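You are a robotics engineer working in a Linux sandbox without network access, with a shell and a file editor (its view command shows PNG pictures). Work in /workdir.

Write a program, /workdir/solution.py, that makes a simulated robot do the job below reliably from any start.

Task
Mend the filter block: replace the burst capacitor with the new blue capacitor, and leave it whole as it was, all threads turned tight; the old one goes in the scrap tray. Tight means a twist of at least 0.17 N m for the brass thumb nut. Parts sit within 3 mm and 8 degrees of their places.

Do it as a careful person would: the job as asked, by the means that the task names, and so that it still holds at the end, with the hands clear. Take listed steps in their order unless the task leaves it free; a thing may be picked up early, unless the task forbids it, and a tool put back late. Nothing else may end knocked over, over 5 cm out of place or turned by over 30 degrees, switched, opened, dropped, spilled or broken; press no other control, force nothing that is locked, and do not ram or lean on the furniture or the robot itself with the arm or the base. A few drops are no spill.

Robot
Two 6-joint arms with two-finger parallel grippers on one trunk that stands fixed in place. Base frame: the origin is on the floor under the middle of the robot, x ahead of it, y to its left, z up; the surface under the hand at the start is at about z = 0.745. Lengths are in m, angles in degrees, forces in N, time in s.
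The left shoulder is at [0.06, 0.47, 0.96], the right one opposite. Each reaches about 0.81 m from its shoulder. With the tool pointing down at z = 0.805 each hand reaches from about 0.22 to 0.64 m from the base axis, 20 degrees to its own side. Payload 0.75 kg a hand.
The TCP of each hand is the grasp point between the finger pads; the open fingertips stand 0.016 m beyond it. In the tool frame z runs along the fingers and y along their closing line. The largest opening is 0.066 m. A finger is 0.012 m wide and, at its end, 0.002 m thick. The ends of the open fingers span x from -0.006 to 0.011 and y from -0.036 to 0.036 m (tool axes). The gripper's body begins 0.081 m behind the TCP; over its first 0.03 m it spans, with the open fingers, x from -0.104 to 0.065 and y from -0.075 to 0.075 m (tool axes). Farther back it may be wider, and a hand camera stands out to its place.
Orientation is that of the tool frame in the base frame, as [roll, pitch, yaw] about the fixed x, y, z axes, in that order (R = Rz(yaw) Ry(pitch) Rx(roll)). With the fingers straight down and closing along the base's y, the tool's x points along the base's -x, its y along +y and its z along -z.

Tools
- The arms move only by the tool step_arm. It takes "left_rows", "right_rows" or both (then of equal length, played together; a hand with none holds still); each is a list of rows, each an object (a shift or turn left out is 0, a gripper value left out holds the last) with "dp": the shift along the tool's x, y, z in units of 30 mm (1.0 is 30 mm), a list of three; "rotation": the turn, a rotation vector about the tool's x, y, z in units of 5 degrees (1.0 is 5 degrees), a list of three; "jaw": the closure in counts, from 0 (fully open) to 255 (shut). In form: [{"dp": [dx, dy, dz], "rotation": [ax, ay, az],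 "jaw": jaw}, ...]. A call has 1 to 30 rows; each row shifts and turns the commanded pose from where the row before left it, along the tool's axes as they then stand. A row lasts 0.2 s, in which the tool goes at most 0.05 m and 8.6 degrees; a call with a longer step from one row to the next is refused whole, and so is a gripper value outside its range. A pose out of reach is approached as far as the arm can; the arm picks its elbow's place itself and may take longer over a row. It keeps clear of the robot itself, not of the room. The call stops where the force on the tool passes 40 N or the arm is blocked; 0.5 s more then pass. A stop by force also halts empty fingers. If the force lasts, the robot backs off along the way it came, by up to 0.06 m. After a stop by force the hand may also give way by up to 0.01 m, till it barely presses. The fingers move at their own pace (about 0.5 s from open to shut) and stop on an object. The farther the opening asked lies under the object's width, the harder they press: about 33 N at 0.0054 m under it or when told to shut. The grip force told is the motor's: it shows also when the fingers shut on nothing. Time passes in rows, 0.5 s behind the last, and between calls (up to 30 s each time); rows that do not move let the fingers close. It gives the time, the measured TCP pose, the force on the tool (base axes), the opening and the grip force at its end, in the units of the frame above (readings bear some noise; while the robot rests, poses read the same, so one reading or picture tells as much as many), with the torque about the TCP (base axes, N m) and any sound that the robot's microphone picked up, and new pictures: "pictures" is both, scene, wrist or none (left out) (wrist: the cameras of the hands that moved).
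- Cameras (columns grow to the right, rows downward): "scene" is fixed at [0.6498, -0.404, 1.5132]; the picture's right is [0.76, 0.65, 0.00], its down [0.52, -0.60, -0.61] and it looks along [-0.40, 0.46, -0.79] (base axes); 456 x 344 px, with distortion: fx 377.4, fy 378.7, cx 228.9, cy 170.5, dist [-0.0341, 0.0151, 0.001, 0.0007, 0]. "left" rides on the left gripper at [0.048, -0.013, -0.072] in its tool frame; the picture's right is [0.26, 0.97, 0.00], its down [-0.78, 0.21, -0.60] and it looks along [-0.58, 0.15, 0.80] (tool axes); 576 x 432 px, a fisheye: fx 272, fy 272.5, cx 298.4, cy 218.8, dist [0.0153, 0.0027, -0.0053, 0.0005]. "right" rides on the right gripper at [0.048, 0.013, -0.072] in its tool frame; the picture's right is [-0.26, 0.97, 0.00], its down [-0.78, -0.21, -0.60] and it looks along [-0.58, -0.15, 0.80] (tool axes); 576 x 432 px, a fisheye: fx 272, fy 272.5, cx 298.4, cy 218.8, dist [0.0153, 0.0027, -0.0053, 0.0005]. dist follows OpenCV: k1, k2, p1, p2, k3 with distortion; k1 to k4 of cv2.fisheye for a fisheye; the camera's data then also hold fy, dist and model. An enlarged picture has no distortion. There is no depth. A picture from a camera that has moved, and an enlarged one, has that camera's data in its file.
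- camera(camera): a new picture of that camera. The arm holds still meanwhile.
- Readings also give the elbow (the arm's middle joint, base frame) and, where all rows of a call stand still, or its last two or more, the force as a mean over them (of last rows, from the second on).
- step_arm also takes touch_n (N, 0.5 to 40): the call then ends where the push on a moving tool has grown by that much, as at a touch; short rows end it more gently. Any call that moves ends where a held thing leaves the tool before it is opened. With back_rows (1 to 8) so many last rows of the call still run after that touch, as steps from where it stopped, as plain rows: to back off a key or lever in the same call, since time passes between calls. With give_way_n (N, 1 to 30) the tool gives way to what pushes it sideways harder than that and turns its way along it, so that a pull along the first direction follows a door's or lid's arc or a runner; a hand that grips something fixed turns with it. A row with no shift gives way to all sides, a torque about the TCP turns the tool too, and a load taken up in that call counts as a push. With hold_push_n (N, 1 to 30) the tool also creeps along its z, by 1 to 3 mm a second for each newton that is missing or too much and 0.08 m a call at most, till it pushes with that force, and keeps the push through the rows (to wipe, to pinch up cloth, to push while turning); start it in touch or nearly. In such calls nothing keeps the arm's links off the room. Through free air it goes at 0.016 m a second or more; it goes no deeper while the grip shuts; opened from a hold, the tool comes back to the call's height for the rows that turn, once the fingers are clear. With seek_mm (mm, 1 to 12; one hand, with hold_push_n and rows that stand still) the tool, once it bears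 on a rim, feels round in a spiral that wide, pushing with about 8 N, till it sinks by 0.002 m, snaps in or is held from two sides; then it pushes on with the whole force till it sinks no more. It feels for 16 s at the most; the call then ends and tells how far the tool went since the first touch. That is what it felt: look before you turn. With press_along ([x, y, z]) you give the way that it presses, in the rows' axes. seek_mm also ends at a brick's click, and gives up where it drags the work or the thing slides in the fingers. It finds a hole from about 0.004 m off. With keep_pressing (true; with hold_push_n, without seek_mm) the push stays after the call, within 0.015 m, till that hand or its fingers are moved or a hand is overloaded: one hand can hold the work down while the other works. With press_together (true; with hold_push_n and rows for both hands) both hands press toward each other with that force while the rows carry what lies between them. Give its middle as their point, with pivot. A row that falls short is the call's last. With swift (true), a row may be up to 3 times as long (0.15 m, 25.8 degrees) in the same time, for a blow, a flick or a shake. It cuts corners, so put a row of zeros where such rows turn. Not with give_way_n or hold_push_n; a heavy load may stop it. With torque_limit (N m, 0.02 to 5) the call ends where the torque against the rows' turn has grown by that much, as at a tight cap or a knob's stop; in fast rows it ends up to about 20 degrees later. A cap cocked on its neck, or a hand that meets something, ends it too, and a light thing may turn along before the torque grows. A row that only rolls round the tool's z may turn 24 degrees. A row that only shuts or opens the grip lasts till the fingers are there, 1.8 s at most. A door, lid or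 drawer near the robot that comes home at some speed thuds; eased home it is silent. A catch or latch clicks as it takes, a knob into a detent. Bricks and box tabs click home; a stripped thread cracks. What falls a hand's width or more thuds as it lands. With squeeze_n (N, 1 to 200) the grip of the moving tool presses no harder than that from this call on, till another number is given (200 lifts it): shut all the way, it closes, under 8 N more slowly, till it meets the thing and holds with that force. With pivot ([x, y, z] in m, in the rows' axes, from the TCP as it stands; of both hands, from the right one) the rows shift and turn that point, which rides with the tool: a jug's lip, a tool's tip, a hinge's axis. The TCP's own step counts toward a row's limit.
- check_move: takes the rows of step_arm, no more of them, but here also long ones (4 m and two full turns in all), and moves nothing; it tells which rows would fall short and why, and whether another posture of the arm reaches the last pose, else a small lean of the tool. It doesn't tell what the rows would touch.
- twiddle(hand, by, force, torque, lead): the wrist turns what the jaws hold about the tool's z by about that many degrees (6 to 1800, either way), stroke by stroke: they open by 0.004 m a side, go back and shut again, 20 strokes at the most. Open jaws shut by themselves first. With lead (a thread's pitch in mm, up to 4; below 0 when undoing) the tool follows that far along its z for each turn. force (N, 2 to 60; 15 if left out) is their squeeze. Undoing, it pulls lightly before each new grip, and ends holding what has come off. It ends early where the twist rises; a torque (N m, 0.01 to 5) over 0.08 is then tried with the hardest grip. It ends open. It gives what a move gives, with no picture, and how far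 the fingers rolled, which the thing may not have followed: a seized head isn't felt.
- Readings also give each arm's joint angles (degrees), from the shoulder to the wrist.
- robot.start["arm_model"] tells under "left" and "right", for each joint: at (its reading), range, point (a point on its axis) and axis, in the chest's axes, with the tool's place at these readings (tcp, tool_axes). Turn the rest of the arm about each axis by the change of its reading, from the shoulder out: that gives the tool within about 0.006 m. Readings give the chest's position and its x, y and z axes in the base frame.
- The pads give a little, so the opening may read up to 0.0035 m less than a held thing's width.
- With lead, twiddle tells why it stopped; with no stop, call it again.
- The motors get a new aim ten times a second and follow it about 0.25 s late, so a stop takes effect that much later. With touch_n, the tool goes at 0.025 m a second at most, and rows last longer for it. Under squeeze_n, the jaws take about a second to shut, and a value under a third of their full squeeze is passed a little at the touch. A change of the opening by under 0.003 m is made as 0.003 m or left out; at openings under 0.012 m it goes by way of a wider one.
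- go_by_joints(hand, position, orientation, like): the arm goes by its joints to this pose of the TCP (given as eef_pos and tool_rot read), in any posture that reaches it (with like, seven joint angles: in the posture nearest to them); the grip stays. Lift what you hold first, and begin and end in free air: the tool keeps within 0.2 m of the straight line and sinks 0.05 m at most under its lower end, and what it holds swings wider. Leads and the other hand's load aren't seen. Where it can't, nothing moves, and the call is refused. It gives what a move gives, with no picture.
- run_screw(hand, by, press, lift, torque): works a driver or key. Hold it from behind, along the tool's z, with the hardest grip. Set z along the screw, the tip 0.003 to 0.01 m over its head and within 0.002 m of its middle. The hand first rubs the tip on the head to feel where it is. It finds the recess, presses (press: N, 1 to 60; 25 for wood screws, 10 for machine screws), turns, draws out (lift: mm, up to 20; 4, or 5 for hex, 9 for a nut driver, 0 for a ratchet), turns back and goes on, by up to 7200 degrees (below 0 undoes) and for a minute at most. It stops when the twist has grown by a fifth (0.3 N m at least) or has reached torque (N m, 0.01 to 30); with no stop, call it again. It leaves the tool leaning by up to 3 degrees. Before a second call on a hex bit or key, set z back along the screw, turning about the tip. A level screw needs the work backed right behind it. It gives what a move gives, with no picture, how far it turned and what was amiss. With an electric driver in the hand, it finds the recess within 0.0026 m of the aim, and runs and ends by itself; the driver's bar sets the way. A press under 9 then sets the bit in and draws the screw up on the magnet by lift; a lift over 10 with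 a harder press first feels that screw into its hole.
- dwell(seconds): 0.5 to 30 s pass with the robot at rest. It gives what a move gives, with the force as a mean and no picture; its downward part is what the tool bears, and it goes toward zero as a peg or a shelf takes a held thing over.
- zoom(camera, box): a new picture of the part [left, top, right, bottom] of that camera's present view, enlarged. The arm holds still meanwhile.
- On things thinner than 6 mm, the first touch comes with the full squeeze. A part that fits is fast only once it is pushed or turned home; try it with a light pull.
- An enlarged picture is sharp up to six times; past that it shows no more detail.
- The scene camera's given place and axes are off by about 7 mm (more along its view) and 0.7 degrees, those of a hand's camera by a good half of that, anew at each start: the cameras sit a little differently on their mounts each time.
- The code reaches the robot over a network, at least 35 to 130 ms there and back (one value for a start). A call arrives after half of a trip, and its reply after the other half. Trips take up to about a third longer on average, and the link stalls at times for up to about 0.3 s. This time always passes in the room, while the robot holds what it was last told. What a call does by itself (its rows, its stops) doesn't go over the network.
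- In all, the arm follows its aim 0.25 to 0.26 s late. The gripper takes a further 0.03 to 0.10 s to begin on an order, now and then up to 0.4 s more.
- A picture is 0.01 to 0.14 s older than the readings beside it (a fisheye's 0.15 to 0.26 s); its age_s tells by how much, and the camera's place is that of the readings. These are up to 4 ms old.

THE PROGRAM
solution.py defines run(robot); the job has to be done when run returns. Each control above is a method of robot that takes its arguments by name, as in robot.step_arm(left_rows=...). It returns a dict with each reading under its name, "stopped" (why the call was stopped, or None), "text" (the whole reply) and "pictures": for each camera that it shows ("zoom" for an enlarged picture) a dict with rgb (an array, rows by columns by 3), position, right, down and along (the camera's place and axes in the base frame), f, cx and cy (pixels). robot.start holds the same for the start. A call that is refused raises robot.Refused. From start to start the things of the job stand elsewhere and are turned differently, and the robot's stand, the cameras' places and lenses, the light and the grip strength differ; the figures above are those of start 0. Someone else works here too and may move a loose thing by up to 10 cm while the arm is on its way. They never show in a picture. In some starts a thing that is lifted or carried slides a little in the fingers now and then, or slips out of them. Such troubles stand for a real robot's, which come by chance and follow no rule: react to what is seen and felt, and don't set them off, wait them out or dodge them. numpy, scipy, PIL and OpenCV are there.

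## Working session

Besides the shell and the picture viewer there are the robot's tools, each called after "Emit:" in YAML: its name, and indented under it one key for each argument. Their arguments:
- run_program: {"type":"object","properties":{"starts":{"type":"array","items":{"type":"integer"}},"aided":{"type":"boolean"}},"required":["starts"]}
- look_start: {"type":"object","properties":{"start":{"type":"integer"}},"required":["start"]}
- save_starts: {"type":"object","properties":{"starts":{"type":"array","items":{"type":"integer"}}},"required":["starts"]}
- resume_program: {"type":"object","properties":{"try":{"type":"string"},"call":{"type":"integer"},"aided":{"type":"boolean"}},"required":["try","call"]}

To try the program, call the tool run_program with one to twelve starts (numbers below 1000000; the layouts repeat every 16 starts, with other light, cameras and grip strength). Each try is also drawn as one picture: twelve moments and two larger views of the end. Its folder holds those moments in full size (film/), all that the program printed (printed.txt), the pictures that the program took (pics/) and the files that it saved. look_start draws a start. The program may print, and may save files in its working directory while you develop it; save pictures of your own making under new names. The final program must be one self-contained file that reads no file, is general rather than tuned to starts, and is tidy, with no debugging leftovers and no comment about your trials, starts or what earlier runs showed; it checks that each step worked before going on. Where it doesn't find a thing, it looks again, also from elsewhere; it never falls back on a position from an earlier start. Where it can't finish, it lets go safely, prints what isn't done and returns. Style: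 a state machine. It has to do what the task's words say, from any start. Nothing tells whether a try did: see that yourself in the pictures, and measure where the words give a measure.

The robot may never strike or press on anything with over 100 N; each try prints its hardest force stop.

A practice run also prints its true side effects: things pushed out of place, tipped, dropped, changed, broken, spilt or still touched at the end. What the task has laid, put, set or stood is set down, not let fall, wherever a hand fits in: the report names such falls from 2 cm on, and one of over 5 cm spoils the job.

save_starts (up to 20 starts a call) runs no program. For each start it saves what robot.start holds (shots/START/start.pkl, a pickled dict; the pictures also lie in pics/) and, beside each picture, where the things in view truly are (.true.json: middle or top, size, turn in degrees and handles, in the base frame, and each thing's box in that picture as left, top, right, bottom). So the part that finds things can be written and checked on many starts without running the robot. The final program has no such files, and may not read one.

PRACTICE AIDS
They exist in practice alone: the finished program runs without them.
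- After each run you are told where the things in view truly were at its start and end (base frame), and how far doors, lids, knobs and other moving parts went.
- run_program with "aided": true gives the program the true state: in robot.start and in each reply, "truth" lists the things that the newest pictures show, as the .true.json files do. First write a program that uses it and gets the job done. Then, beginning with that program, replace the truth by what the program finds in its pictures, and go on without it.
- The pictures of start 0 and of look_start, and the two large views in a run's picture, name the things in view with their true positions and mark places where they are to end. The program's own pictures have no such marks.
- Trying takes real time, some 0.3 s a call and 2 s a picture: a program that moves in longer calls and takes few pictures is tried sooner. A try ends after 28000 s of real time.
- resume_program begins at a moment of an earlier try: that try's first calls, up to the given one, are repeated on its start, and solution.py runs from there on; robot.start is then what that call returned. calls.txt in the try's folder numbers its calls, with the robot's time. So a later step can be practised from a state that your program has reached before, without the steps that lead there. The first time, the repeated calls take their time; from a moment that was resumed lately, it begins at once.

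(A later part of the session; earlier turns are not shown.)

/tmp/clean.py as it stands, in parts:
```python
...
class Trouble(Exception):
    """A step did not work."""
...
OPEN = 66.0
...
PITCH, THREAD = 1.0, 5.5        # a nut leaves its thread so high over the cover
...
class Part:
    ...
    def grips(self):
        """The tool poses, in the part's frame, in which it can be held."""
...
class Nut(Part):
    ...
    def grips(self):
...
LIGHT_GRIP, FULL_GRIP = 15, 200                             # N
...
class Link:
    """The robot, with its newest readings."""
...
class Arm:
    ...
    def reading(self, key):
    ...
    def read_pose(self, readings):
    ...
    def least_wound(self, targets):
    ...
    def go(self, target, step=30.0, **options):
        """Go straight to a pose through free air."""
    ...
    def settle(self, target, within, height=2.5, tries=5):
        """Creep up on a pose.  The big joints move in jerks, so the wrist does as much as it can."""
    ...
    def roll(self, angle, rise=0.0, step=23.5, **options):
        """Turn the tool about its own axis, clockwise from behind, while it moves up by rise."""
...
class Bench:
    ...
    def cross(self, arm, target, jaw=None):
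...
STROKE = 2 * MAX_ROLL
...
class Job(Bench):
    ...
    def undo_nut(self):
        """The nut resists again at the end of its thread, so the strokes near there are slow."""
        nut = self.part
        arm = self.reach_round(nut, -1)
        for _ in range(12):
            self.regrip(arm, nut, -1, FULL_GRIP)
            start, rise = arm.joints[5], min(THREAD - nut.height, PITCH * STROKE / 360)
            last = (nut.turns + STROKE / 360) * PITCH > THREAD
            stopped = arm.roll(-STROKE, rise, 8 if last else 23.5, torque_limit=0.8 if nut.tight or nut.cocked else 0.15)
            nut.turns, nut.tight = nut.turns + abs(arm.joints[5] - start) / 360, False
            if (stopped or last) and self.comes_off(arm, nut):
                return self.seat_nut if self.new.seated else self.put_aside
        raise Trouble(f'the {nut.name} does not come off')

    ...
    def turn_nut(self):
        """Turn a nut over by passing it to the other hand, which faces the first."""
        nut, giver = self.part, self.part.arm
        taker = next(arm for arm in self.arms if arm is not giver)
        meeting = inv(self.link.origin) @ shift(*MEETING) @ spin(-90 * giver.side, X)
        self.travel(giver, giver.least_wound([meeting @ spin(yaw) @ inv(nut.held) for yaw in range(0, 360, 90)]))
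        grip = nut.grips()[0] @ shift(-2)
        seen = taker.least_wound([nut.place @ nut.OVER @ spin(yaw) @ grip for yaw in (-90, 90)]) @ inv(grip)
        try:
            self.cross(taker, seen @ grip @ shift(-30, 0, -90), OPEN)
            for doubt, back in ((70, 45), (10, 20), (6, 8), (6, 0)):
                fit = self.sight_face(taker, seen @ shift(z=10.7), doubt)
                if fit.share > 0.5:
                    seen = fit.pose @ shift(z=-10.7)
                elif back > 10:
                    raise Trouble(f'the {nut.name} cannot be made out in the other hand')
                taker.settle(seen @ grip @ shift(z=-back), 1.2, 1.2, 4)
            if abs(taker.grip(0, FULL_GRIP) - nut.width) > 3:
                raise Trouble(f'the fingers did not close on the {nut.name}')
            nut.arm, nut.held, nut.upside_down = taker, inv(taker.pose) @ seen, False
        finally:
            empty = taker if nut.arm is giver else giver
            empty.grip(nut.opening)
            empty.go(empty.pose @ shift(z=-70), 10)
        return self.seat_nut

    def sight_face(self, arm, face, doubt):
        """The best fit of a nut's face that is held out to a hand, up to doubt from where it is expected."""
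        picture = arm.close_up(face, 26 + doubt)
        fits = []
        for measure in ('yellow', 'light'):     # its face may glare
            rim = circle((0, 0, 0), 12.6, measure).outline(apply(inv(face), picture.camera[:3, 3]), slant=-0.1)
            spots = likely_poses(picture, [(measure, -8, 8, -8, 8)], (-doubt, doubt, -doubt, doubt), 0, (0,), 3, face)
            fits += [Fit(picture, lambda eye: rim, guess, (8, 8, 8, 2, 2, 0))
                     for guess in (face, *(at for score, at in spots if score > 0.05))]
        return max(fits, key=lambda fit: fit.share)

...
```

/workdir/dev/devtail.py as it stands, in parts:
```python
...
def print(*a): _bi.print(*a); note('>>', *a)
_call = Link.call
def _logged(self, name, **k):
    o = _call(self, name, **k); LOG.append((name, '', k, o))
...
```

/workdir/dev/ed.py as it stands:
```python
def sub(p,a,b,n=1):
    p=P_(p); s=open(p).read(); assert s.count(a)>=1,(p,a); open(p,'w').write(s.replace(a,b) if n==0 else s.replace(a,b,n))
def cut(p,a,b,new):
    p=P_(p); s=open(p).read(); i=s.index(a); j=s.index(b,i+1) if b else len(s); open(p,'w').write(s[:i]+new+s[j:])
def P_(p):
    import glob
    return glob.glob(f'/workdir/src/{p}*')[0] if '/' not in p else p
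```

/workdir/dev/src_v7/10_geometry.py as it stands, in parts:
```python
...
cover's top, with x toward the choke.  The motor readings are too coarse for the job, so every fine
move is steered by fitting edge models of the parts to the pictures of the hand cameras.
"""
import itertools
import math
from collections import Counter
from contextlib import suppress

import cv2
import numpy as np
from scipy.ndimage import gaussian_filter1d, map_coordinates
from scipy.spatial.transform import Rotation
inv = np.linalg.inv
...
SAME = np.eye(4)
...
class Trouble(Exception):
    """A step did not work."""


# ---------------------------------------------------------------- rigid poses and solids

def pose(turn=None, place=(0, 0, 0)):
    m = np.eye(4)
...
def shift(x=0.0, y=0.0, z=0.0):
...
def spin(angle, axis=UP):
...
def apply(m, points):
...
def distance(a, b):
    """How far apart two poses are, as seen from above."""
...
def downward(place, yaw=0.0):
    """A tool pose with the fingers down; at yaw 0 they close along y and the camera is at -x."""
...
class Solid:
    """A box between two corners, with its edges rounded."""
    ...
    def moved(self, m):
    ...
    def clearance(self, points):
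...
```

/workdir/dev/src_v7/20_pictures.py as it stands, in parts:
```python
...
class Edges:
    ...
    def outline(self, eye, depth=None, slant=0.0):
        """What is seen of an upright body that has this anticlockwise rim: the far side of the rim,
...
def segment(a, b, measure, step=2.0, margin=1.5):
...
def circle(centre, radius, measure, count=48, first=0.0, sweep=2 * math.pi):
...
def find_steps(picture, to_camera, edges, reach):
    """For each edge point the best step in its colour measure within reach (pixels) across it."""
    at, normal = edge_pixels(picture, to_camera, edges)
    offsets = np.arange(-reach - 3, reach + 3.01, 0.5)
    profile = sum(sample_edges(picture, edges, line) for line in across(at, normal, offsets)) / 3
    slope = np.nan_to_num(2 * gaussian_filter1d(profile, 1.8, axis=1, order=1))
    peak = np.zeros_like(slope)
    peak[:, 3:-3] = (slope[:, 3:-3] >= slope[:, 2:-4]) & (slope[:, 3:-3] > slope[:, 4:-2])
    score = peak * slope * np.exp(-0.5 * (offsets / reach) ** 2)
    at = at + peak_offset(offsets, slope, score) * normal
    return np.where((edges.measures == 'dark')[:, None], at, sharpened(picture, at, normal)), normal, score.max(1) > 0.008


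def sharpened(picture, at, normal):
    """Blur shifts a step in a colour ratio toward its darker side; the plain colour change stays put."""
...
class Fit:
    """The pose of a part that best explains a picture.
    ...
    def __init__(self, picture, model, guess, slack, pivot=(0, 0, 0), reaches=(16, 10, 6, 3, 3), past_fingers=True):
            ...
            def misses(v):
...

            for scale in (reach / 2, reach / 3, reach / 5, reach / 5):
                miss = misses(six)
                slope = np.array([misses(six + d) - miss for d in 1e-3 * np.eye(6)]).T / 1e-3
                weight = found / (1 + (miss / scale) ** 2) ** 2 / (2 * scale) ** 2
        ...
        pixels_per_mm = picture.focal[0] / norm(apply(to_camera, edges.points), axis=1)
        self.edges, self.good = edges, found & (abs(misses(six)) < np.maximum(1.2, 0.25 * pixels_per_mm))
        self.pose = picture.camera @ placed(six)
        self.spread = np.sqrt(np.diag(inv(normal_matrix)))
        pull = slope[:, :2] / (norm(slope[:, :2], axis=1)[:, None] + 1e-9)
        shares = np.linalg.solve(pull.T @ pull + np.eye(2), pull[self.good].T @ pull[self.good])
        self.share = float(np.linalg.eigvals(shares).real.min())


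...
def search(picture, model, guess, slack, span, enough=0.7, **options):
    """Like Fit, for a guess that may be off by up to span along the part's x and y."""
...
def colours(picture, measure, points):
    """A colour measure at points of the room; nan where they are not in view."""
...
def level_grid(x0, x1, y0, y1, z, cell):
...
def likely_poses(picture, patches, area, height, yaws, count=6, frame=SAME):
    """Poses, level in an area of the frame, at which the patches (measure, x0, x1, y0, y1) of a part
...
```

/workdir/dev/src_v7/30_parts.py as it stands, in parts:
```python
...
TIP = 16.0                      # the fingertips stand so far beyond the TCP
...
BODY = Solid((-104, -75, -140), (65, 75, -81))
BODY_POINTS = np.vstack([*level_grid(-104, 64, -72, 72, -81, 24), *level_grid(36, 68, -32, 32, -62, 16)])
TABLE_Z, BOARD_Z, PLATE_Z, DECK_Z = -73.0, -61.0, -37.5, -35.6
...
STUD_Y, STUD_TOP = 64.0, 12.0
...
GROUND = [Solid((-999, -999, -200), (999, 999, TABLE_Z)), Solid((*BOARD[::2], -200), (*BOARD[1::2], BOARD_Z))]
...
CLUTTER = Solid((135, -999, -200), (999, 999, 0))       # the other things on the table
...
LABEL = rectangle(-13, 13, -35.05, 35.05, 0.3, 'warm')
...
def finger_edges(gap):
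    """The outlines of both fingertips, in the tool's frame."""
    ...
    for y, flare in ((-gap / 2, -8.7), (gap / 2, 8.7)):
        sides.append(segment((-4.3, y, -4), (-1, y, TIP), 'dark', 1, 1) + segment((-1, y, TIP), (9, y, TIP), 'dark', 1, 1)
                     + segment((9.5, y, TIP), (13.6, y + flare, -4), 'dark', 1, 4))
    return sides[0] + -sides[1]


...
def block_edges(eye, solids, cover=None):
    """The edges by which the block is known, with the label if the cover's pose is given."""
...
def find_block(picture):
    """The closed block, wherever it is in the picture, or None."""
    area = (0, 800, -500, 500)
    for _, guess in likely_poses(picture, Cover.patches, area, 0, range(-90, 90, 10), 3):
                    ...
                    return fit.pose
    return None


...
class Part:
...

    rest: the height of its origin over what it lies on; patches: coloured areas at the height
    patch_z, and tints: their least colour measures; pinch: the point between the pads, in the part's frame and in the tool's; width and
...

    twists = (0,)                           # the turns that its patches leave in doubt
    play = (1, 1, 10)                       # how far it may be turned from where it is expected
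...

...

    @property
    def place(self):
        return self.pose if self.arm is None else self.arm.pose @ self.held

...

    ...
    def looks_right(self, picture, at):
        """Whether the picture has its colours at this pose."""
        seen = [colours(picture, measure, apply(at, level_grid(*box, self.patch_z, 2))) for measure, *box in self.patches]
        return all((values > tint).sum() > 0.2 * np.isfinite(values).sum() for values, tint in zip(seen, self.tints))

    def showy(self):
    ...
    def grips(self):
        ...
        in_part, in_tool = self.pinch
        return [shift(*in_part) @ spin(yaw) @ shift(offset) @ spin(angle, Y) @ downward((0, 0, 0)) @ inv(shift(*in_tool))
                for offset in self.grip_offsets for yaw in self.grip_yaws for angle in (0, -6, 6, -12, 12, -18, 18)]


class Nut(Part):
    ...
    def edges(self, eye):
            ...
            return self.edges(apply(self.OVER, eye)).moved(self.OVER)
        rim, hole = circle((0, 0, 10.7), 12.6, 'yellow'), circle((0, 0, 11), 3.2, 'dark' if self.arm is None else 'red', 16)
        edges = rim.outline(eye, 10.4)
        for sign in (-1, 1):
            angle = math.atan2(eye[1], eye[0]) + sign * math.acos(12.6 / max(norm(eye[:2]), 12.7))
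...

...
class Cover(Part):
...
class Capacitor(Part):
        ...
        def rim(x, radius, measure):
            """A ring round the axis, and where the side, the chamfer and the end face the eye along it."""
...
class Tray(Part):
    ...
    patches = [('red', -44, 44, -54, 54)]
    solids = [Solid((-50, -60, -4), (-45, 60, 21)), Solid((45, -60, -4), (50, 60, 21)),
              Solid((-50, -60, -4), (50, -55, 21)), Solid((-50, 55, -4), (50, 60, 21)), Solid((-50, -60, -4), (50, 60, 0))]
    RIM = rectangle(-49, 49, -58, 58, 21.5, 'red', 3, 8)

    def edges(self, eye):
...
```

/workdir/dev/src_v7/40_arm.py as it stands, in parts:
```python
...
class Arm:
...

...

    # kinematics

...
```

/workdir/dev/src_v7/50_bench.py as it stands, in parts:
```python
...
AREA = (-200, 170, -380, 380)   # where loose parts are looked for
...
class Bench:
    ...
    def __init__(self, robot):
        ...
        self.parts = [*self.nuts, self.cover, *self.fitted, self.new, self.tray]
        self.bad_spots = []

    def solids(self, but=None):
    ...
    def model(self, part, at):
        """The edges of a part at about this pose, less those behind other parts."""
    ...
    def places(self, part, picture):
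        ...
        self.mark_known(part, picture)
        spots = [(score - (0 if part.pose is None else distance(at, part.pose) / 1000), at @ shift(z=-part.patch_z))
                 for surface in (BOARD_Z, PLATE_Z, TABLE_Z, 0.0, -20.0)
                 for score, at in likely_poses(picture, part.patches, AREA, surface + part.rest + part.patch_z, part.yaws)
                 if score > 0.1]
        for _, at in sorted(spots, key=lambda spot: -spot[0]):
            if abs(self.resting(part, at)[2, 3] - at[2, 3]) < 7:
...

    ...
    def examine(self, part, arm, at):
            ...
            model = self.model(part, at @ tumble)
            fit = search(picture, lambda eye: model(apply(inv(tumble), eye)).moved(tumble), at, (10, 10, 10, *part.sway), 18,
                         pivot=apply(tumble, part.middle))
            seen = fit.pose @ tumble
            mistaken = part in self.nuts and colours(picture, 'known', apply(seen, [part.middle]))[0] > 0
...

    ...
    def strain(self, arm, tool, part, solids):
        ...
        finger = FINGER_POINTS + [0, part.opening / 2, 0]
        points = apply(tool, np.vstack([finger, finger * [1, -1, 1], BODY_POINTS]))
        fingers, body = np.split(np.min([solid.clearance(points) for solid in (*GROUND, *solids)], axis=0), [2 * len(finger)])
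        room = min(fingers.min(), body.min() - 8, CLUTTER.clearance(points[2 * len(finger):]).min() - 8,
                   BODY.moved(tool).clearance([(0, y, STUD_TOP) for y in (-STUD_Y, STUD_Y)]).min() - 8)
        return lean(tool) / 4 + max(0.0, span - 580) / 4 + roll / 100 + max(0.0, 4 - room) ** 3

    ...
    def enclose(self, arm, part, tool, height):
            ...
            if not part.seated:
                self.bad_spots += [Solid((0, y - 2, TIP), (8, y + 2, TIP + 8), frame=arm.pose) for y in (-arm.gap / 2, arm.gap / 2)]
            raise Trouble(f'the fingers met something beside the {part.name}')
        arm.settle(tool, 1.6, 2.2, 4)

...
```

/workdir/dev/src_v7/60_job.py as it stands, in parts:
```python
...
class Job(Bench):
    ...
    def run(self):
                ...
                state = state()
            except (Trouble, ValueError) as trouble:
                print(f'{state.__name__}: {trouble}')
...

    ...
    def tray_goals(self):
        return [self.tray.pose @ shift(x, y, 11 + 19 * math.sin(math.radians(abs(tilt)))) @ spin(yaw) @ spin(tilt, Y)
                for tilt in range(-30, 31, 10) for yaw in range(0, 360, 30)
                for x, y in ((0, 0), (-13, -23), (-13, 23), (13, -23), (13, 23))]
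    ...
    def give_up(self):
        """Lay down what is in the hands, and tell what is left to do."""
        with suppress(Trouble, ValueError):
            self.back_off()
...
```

```bash
cd /workdir; python3 - <<'E'
exec(open('/workdir/dev/ed.py').read())
# --- header
sub('10','''move is steered by fitting edge models of the parts to the pictures of the hand cameras.
"""''','''move is steered by fitting edge models of the parts to the pictures of the hand cameras.

The job is a state machine (class Job, at the end):

    find_the_block -> get_ready -> (undo_nut -> put_aside) for each nut -> put_aside the cover
    -> inspect -> scrap_old -> check_tray -> seat_new -> seat_cover
    -> (seat_nut -> tighten_nut) for each nut -> finish

A state whose check fails leads to recover, and after too many tries to give_up.
"""''')
sub('10','''    """A step did not work."""

''','''    """A step did not work."""


SETBACKS = (Trouble, ValueError, ArithmeticError)       # the last two come of a fit that makes no sense

''')
for f in ('60',):
    sub(f,'(Trouble, ValueError) as trouble','SETBACKS as trouble')
    sub(f,'suppress(Trouble, ValueError)','suppress(*SETBACKS)',0)
# --- pictures
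sub('20','''    return np.where((edges.measures == 'dark')[:, None], at, sharpened(picture, at, normal)), normal, score.max(1) > 0.008
''','''    at = np.where((edges.measures == 'dark')[:, None], at, sharpened(picture, at, normal))
    return at, normal, score.max(1) > 0.008
''')
sub('20','''        self.edges, self.good = edges, found & (abs(misses(six)) < np.maximum(1.2, 0.25 * pixels_per_mm))
''','''        good = found & (abs(misses(six)) < np.maximum(1.2, 0.25 * pixels_per_mm))
''')
sub('20','pull[self.good].T @ pull[self.good]','pull[good].T @ pull[good]')
# --- parts
sub('30','''        sides.append(segment((-4.3, y, -4), (-1, y, TIP), 'dark', 1, 1) + segment((-1, y, TIP), (9, y, TIP), 'dark', 1, 1)
                     + segment((9.5, y, TIP), (13.6, y + flare, -4), 'dark', 1, 4))
''','''        sides.append(segment((-4.3, y, -4), (-1, y, TIP), 'dark', 1, 1)
                     + segment((-1, y, TIP), (9, y, TIP), 'dark', 1, 1)
                     + segment((9.5, y, TIP), (13.6, y + flare, -4), 'dark', 1, 4))
''')
cut('30','''    area = (0, 800, -500, 500)''','''    return None''','''    def closed(eye):
        return block_edges(eye, Cover.solids, SAME)

    for _, guess in likely_poses(picture, Cover.patches, (0, 800, -500, 500), 0, Cover.yaws, 3):
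        for turn in (0, 180):
            label = Fit(picture, lambda eye: LABEL, guess @ spin(turn), (10, 10, 20, 1, 1, 10), reaches=(8, 5, 3))
            if label.share > 0.4:
                fit = search(picture, closed, label.pose, (10, 10, 10, 4, 4, 4), 6)
                if fit.share > 0.55:
                    return fit.pose
''')
cut('30','''    rest: the height of its origin''','''    twists = (0,)''','''    Each kind of part gives:
        solids, edges(eye)  its shape, and the edges that are seen from eye
        rest                the height of its origin over what it lies on
        patches, tints      its coloured areas, at the height patch_z, and their least colour measures
        yaws                the headings at which it is looked for
        pinch, grip_yaws    the point between the pads, in its frame and in the tool's, and the tool's headings
        width, opening      the gap of the fingers when it is held, and before
        lift                how far it has to go straight up or down
    """

''')
sub('30','''        seen = [colours(picture, measure, apply(at, level_grid(*box, self.patch_z, 2))) for measure, *box in self.patches]
''','''        seen = [colours(picture, measure, apply(at, level_grid(*box, self.patch_z, 2)))
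                for measure, *box in self.patches]
''')
sub('30','''        return [shift(*in_part) @ spin(yaw) @ shift(offset) @ spin(angle, Y) @ downward((0, 0, 0)) @ inv(shift(*in_tool))
''','''        upright = downward((0, 0, 0)) @ inv(shift(*in_tool))
        return [shift(*in_part) @ spin(yaw) @ shift(offset) @ spin(angle, Y) @ upright
''')
sub('30','''        rim, hole = circle((0, 0, 10.7), 12.6, 'yellow'), circle((0, 0, 11), 3.2, 'dark' if self.arm is None else 'red', 16)
        edges = rim.outline(eye, 10.4)
''','''        edges = circle((0, 0, 10.7), 12.6, 'yellow').outline(eye, 10.4)
        hole = circle((0, 0, 11), 3.2, 'dark' if self.arm is None else 'red', 16)
''')
sub('30','''    solids = [Solid((-50, -60, -4), (-45, 60, 21)), Solid((45, -60, -4), (50, 60, 21)),
              Solid((-50, -60, -4), (50, -55, 21)), Solid((-50, 55, -4), (50, 60, 21)), Solid((-50, -60, -4), (50, 60, 0))]
''','''    solids = [Solid((-50, -60, -4), (-45, 60, 21)), Solid((45, -60, -4), (50, 60, 21)),
              Solid((-50, -60, -4), (50, -55, 21)), Solid((-50, 55, -4), (50, 60, 21)),
              Solid((-50, -60, -4), (50, 60, 0))]
''')
# --- arm
cut('40','''    @property
    def twist(self):''','''    # kinematics''','')
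# --- bench
sub('50','''        spots = [(score - (0 if part.pose is None else distance(at, part.pose) / 1000), at @ shift(z=-part.patch_z))
                 for surface in (BOARD_Z, PLATE_Z, TABLE_Z, 0.0, -20.0)
                 for score, at in likely_poses(picture, part.patches, AREA, surface + part.rest + part.patch_z, part.yaws)
                 if score > 0.1]
''','''        heights = [surface + part.rest + part.patch_z for surface in (BOARD_Z, PLATE_Z, TABLE_Z, 0.0, -20.0)]
        spots = [(score - (0 if part.pose is None else distance(at, part.pose) / 1000), at @ shift(z=-part.patch_z))
                 for height in heights for score, at in likely_poses(picture, part.patches, AREA, height, part.yaws)
                 if score > 0.1]
''')
sub('50','''            fit = search(picture, lambda eye: model(apply(inv(tumble), eye)).moved(tumble), at, (10, 10, 10, *part.sway), 18,
                         pivot=apply(tumble, part.middle))
''','''            fit = search(picture, lambda eye: model(apply(inv(tumble), eye)).moved(tumble), at,
                         (10, 10, 10, *part.sway), 18, pivot=apply(tumble, part.middle))
''')
sub('50','''        points = apply(tool, np.vstack([finger, finger * [1, -1, 1], BODY_POINTS]))
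        fingers, body = np.split(np.min([solid.clearance(points) for solid in (*GROUND, *solids)], axis=0), [2 * len(finger)])
        room = min(fingers.min(), body.min() - 8, CLUTTER.clearance(points[2 * len(finger):]).min() - 8,
                   BODY.moved(tool).clearance([(0, y, STUD_TOP) for y in (-STUD_Y, STUD_Y)]).min() - 8)
''','''        points, body = apply(tool, np.vstack([finger, finger * [1, -1, 1], BODY_POINTS])), -len(BODY_POINTS)
        gaps = np.min([solid.clearance(points) for solid in (*GROUND, *solids)], axis=0)
        room = min(gaps[:body].min(), gaps[body:].min() - 8, CLUTTER.clearance(points[body:]).min() - 8,
                   BODY.moved(tool).clearance([(0, y, STUD_TOP) for y in (-STUD_Y, STUD_Y)]).min() - 8)
''')
sub('50','''                self.bad_spots += [Solid((0, y - 2, TIP), (8, y + 2, TIP + 8), frame=arm.pose) for y in (-arm.gap / 2, arm.gap / 2)]
''','''                self.bad_spots += [Solid((0, y - 2, TIP), (8, y + 2, TIP + 8), frame=arm.pose)
                                   for y in (-arm.gap / 2, arm.gap / 2)]
''')
sub('50','''        self.bad_spots = []
''','''        self.bad_spots = []                 # where the fingers or a part met something unseen
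''')
s=open(P_('50')).read().rstrip('\n')+'\n\n\n'; open(P_('50'),'w').write(s)
# --- job
sub('60','''        return [self.tray.pose @ shift(x, y, 11 + 19 * math.sin(math.radians(abs(tilt)))) @ spin(yaw) @ spin(tilt, Y)
''','''        return [self.tray.pose @ shift(x, y, 11 + 19 * math.sin(math.radians(abs(tilt)))) @ spin(yaw) @ spin(tilt, Y)
''')
E
awk 'length>120{print FILENAME": "FNR": "length": "$0}' src/*.py
```

```text
src/60_job.py: 113: 121:             stopped = arm.roll(-STROKE, rise, 8 if last else 23.5, torque_limit=0.8 if nut.tight or nut.cocked else 0.15)
```

```bash
cd /workdir; python3 - <<'E'
exec(open('/workdir/dev/ed.py').read())
sub('60','''            last = (nut.turns + STROKE / 360) * PITCH > THREAD
            stopped = arm.roll(-STROKE, rise, 8 if last else 23.5, torque_limit=0.8 if nut.tight or nut.cocked else 0.15)
''','''            last, stiff = (nut.turns + STROKE / 360) * PITCH > THREAD, nut.tight or nut.cocked
            stopped = arm.roll(-STROKE, rise, 8 if last else 23.5, torque_limit=0.8 if stiff else 0.15)
''')
cut('60','''        grip = nut.grips()[0] @ shift(-2)
''','''    def sight_face(''','''        try:
            self.take_over(taker, nut)
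        finally:
            empty = taker if nut.arm is giver else giver
            empty.grip(nut.opening)
            empty.go(empty.pose @ shift(z=-70), 10)
        return self.seat_nut

    def take_over(self, arm, nut):
        """Close in, look by look, on a nut that the other hand holds out, and grip it."""
        grip = nut.grips()[0] @ shift(-2)
        seen = arm.least_wound([nut.place @ nut.OVER @ spin(yaw) @ grip for yaw in (-90, 90)]) @ inv(grip)
        self.cross(arm, seen @ grip @ shift(-30, 0, -90), OPEN)
        for doubt, back in ((70, 45), (10, 20), (6, 8), (6, 0)):
            fit = self.sight_face(arm, seen @ shift(z=10.7), doubt)
            if fit.share > 0.5:
                seen = fit.pose @ shift(z=-10.7)
            elif back > 10:
                raise Trouble(f'the {nut.name} cannot be made out in the other hand')
            arm.settle(seen @ grip @ shift(z=-back), 1.2, 1.2, 4)
        if abs(arm.grip(0, FULL_GRIP) - nut.width) > 3:
            raise Trouble(f'the fingers did not close on the {nut.name}')
        nut.arm, nut.held, nut.upside_down = arm, inv(arm.pose) @ seen, False

''')
sub('/workdir/dev/devtail.py','''_call = Link.call
''','''Arm.twist = property(lambda self: -float(self.reading('wrist_torque') @ (self.link.origin @ self.read_pose(self.link.readings))[:3, 2]))
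_call = Link.call
''')
E
cat > dev/mk.sh <<'E'
#!/bin/bash
cat /workdir/src/[0-9]*.py /workdir/dev/devtail.py - | sed 's/^        good = found & /        self.edges = edges; self.good = good = found \& /' > /workdir/solution.py
E
dev/mk.sh </dev/null; grep -n "self.good" solution.py | cut -c1-150; awk 'length>120{print FILENAME": "FNR": "length": "$0}' src/*.py
cat src/[0-9]*.py > /tmp/clean.py; python3 -c "
import importlib.util as u
s=u.spec_from_file_location('c','/tmp/clean.py'); m=u.module_from_spec(s); s.loader.exec_module(m); print('ok')"
diff <(cat dev/src_v7/[0-9]*.py) /tmp/clean.py | head -300
```

```text
363:        self.edges = edges; self.good = good = found & (abs(misses(six)) < np.maximum(1.2, 0.25 * pixels_per_mm))
1792:    if hasattr(self, 'edges'): FITS.append((len(LOG) - 1, _who(), picture.project(apply(inv(picture.camera) @ self.pose, self.edges.points)).asty
ok
5a6,13
> 
> The job is a state machine (class Job, at the end):
> 
>     find_the_block -> get_ready -> (undo_nut -> put_aside) for each nut -> put_aside the cover
>     -> inspect -> scrap_old -> check_tray -> seat_new -> seat_cover
>     -> (seat_nut -> tighten_nut) for each nut -> finish
> 
> A state whose check fails leads to recover, and after too many tries to give_up.
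26a35,37
> SETBACKS = (Trouble, ValueError, ArithmeticError)       # the last two come of a fit that makes no sense
> 
> 
304c315,316
<     return np.where((edges.measures == 'dark')[:, None], at, sharpened(picture, at, normal)), normal, score.max(1) > 0.008
---
>     at = np.where((edges.measures == 'dark')[:, None], at, sharpened(picture, at, normal))
>     return at, normal, score.max(1) > 0.008
351c363
<         self.edges, self.good = edges, found & (abs(misses(six)) < np.maximum(1.2, 0.25 * pixels_per_mm))
---
>         good = found & (abs(misses(six)) < np.maximum(1.2, 0.25 * pixels_per_mm))
355c367
<         shares = np.linalg.solve(pull.T @ pull + np.eye(2), pull[self.good].T @ pull[self.good])
---
>         shares = np.linalg.solve(pull.T @ pull + np.eye(2), pull[good].T @ pull[good])
474c486,487
<         sides.append(segment((-4.3, y, -4), (-1, y, TIP), 'dark', 1, 1) + segment((-1, y, TIP), (9, y, TIP), 'dark', 1, 1)
---
>         sides.append(segment((-4.3, y, -4), (-1, y, TIP), 'dark', 1, 1)
>                      + segment((-1, y, TIP), (9, y, TIP), 'dark', 1, 1)
499,500c512,515
<     area = (0, 800, -500, 500)
<     for _, guess in likely_poses(picture, Cover.patches, area, 0, range(-90, 90, 10), 3):
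---
>     def closed(eye):
>         return block_edges(eye, Cover.solids, SAME)
> 
>     for _, guess in likely_poses(picture, Cover.patches, (0, 800, -500, 500), 0, Cover.yaws, 3):
504c519
<                 fit = search(picture, lambda eye: block_edges(eye, Cover.solids, SAME), label.pose, (10, 10, 10, 4, 4, 4), 6)
---
>                 fit = search(picture, closed, label.pose, (10, 10, 10, 4, 4, 4), 6)
515,517c530,538
<     rest: the height of its origin over what it lies on; patches: coloured areas at the height
<     patch_z, and tints: their least colour measures; pinch: the point between the pads, in the part's frame and in the tool's; width and
<     opening: the gap when it is held and before; lift: how far it has to go straight up or down."""
---
>     Each kind of part gives:
>         solids, edges(eye)  its shape, and the edges that are seen from eye
>         rest                the height of its origin over what it lies on
>         patches, tints      its coloured areas, at the height patch_z, and their least colour measures
>         yaws                the headings at which it is looked for
>         pinch, grip_yaws    the point between the pads, in its frame and in the tool's, and the tool's headings
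>         width, opening      the gap of the fingers when it is held, and before
>         lift                how far it has to go straight up or down
>     """
548c569,570
<         seen = [colours(picture, measure, apply(at, level_grid(*box, self.patch_z, 2))) for measure, *box in self.patches]
---
>         seen = [colours(picture, measure, apply(at, level_grid(*box, self.patch_z, 2)))
>                 for measure, *box in self.patches]
566c588,589
<         return [shift(*in_part) @ spin(yaw) @ shift(offset) @ spin(angle, Y) @ downward((0, 0, 0)) @ inv(shift(*in_tool))
---
>         upright = downward((0, 0, 0)) @ inv(shift(*in_tool))
>         return [shift(*in_part) @ spin(yaw) @ shift(offset) @ spin(angle, Y) @ upright
593,594c616,617
<         rim, hole = circle((0, 0, 10.7), 12.6, 'yellow'), circle((0, 0, 11), 3.2, 'dark' if self.arm is None else 'red', 16)
<         edges = rim.outline(eye, 10.4)
---
>         edges = circle((0, 0, 10.7), 12.6, 'yellow').outline(eye, 10.4)
>         hole = circle((0, 0, 11), 3.2, 'dark' if self.arm is None else 'red', 16)
682c705,706
<               Solid((-50, -60, -4), (50, -55, 21)), Solid((-50, 55, -4), (50, 60, 21)), Solid((-50, -60, -4), (50, 60, 0))]
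---
>               Solid((-50, -60, -4), (50, -55, 21)), Solid((-50, 55, -4), (50, 60, 21)),
>               Solid((-50, -60, -4), (50, 60, 0))]
766,771d789
<     @property
<     def twist(self):
<         """The torque that resists a clockwise turn of the tool, with the wrist's own friction."""
<         along = (self.link.origin @ self.read_pose(self.link.readings))[:3, 2]
<         return -float(self.reading('wrist_torque') @ along)
< 
1007c1025
<         self.bad_spots = []
---
>         self.bad_spots = []                 # where the fingers or a part met something unseen
1071a1090
>         heights = [surface + part.rest + part.patch_z for surface in (BOARD_Z, PLATE_Z, TABLE_Z, 0.0, -20.0)]
1073,1074c1092
<                  for surface in (BOARD_Z, PLATE_Z, TABLE_Z, 0.0, -20.0)
<                  for score, at in likely_poses(picture, part.patches, AREA, surface + part.rest + part.patch_z, part.yaws)
---
>                  for height in heights for score, at in likely_poses(picture, part.patches, AREA, height, part.yaws)
1105,1106c1123,1124
<             fit = search(picture, lambda eye: model(apply(inv(tumble), eye)).moved(tumble), at, (10, 10, 10, *part.sway), 18,
<                          pivot=apply(tumble, part.middle))
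---
>             fit = search(picture, lambda eye: model(apply(inv(tumble), eye)).moved(tumble), at,
>                          (10, 10, 10, *part.sway), 18, pivot=apply(tumble, part.middle))
1162,1164c1180,1182
<         points = apply(tool, np.vstack([finger, finger * [1, -1, 1], BODY_POINTS]))
<         fingers, body = np.split(np.min([solid.clearance(points) for solid in (*GROUND, *solids)], axis=0), [2 * len(finger)])
<         room = min(fingers.min(), body.min() - 8, CLUTTER.clearance(points[2 * len(finger):]).min() - 8,
---
>         points, body = apply(tool, np.vstack([finger, finger * [1, -1, 1], BODY_POINTS])), -len(BODY_POINTS)
>         gaps = np.min([solid.clearance(points) for solid in (*GROUND, *solids)], axis=0)
>         room = min(gaps[:body].min(), gaps[body:].min() - 8, CLUTTER.clearance(points[body:]).min() - 8,
1287c1305,1306
<                 self.bad_spots += [Solid((0, y - 2, TIP), (8, y + 2, TIP + 8), frame=arm.pose) for y in (-arm.gap / 2, arm.gap / 2)]
---
>                 self.bad_spots += [Solid((0, y - 2, TIP), (8, y + 2, TIP + 8), frame=arm.pose)
>                                    for y in (-arm.gap / 2, arm.gap / 2)]
1384a1404,1405
> 
> 
1407c1428
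<             except (Trouble, ValueError) as trouble:
---
>             except SETBACKS as trouble:
1496,1497c1517,1518
<             last = (nut.turns + STROKE / 360) * PITCH > THREAD
<             stopped = arm.roll(-STROKE, rise, 8 if last else 23.5, torque_limit=0.8 if nut.tight or nut.cocked else 0.15)
---
>             last, stiff = (nut.turns + STROKE / 360) * PITCH > THREAD, nut.tight or nut.cocked
>             stopped = arm.roll(-STROKE, rise, 8 if last else 23.5, torque_limit=0.8 if stiff else 0.15)
1621,1622d1641
<         grip = nut.grips()[0] @ shift(-2)
<         seen = taker.least_wound([nut.place @ nut.OVER @ spin(yaw) @ grip for yaw in (-90, 90)]) @ inv(grip)
1624,1634c1643
<             self.cross(taker, seen @ grip @ shift(-30, 0, -90), OPEN)
<             for doubt, back in ((70, 45), (10, 20), (6, 8), (6, 0)):
<                 fit = self.sight_face(taker, seen @ shift(z=10.7), doubt)
<                 if fit.share > 0.5:
<                     seen = fit.pose @ shift(z=-10.7)
<                 elif back > 10:
<                     raise Trouble(f'the {nut.name} cannot be made out in the other hand')
<                 taker.settle(seen @ grip @ shift(z=-back), 1.2, 1.2, 4)
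<             if abs(taker.grip(0, FULL_GRIP) - nut.width) > 3:
<                 raise Trouble(f'the fingers did not close on the {nut.name}')
<             nut.arm, nut.held, nut.upside_down = taker, inv(taker.pose) @ seen, False
---
>             self.take_over(taker, nut)
1640a1650,1665
>     def take_over(self, arm, nut):
>         """Close in, look by look, on a nut that the other hand holds out, and grip it."""
>         grip = nut.grips()[0] @ shift(-2)
>         seen = arm.least_wound([nut.place @ nut.OVER @ spin(yaw) @ grip for yaw in (-90, 90)]) @ inv(grip)
>         self.cross(arm, seen @ grip @ shift(-30, 0, -90), OPEN)
>         for doubt, back in ((70, 45), (10, 20), (6, 8), (6, 0)):
>             fit = self.sight_face(arm, seen @ shift(z=10.7), doubt)
>             if fit.share > 0.5:
>                 seen = fit.pose @ shift(z=-10.7)
>             elif back > 10:
>                 raise Trouble(f'the {nut.name} cannot be made out in the other hand')
>             arm.settle(seen @ grip @ shift(z=-back), 1.2, 1.2, 4)
>         if abs(arm.grip(0, FULL_GRIP) - nut.width) > 3:
>             raise Trouble(f'the fingers did not close on the {nut.name}')
>         nut.arm, nut.held, nut.upside_down = arm, inv(arm.pose) @ seen, False
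> 
1713c1738
<         with suppress(Trouble, ValueError):
---
>         with suppress(*SETBACKS):
1716c1741
<             with suppress(Trouble, ValueError):
---
>             with suppress(*SETBACKS):
1719c1744
<             with suppress(Trouble, ValueError):
---
>             with suppress(*SETBACKS):
1733c1758
<             with suppress(Trouble, ValueError):
---
>             with suppress(*SETBACKS):
```

```bash
cd /workdir; cat src/[0-9]*.py > solution.py; cp solution.py dev/solution_A.py; grep -nE "open\(|pickle|truth|print\(" solution.py; wc -l solution.py
```

```text
1429:                print(f'{state.__name__}: {trouble}')
1753:                print(f'Not done: {task}')
1763 solution.py
```

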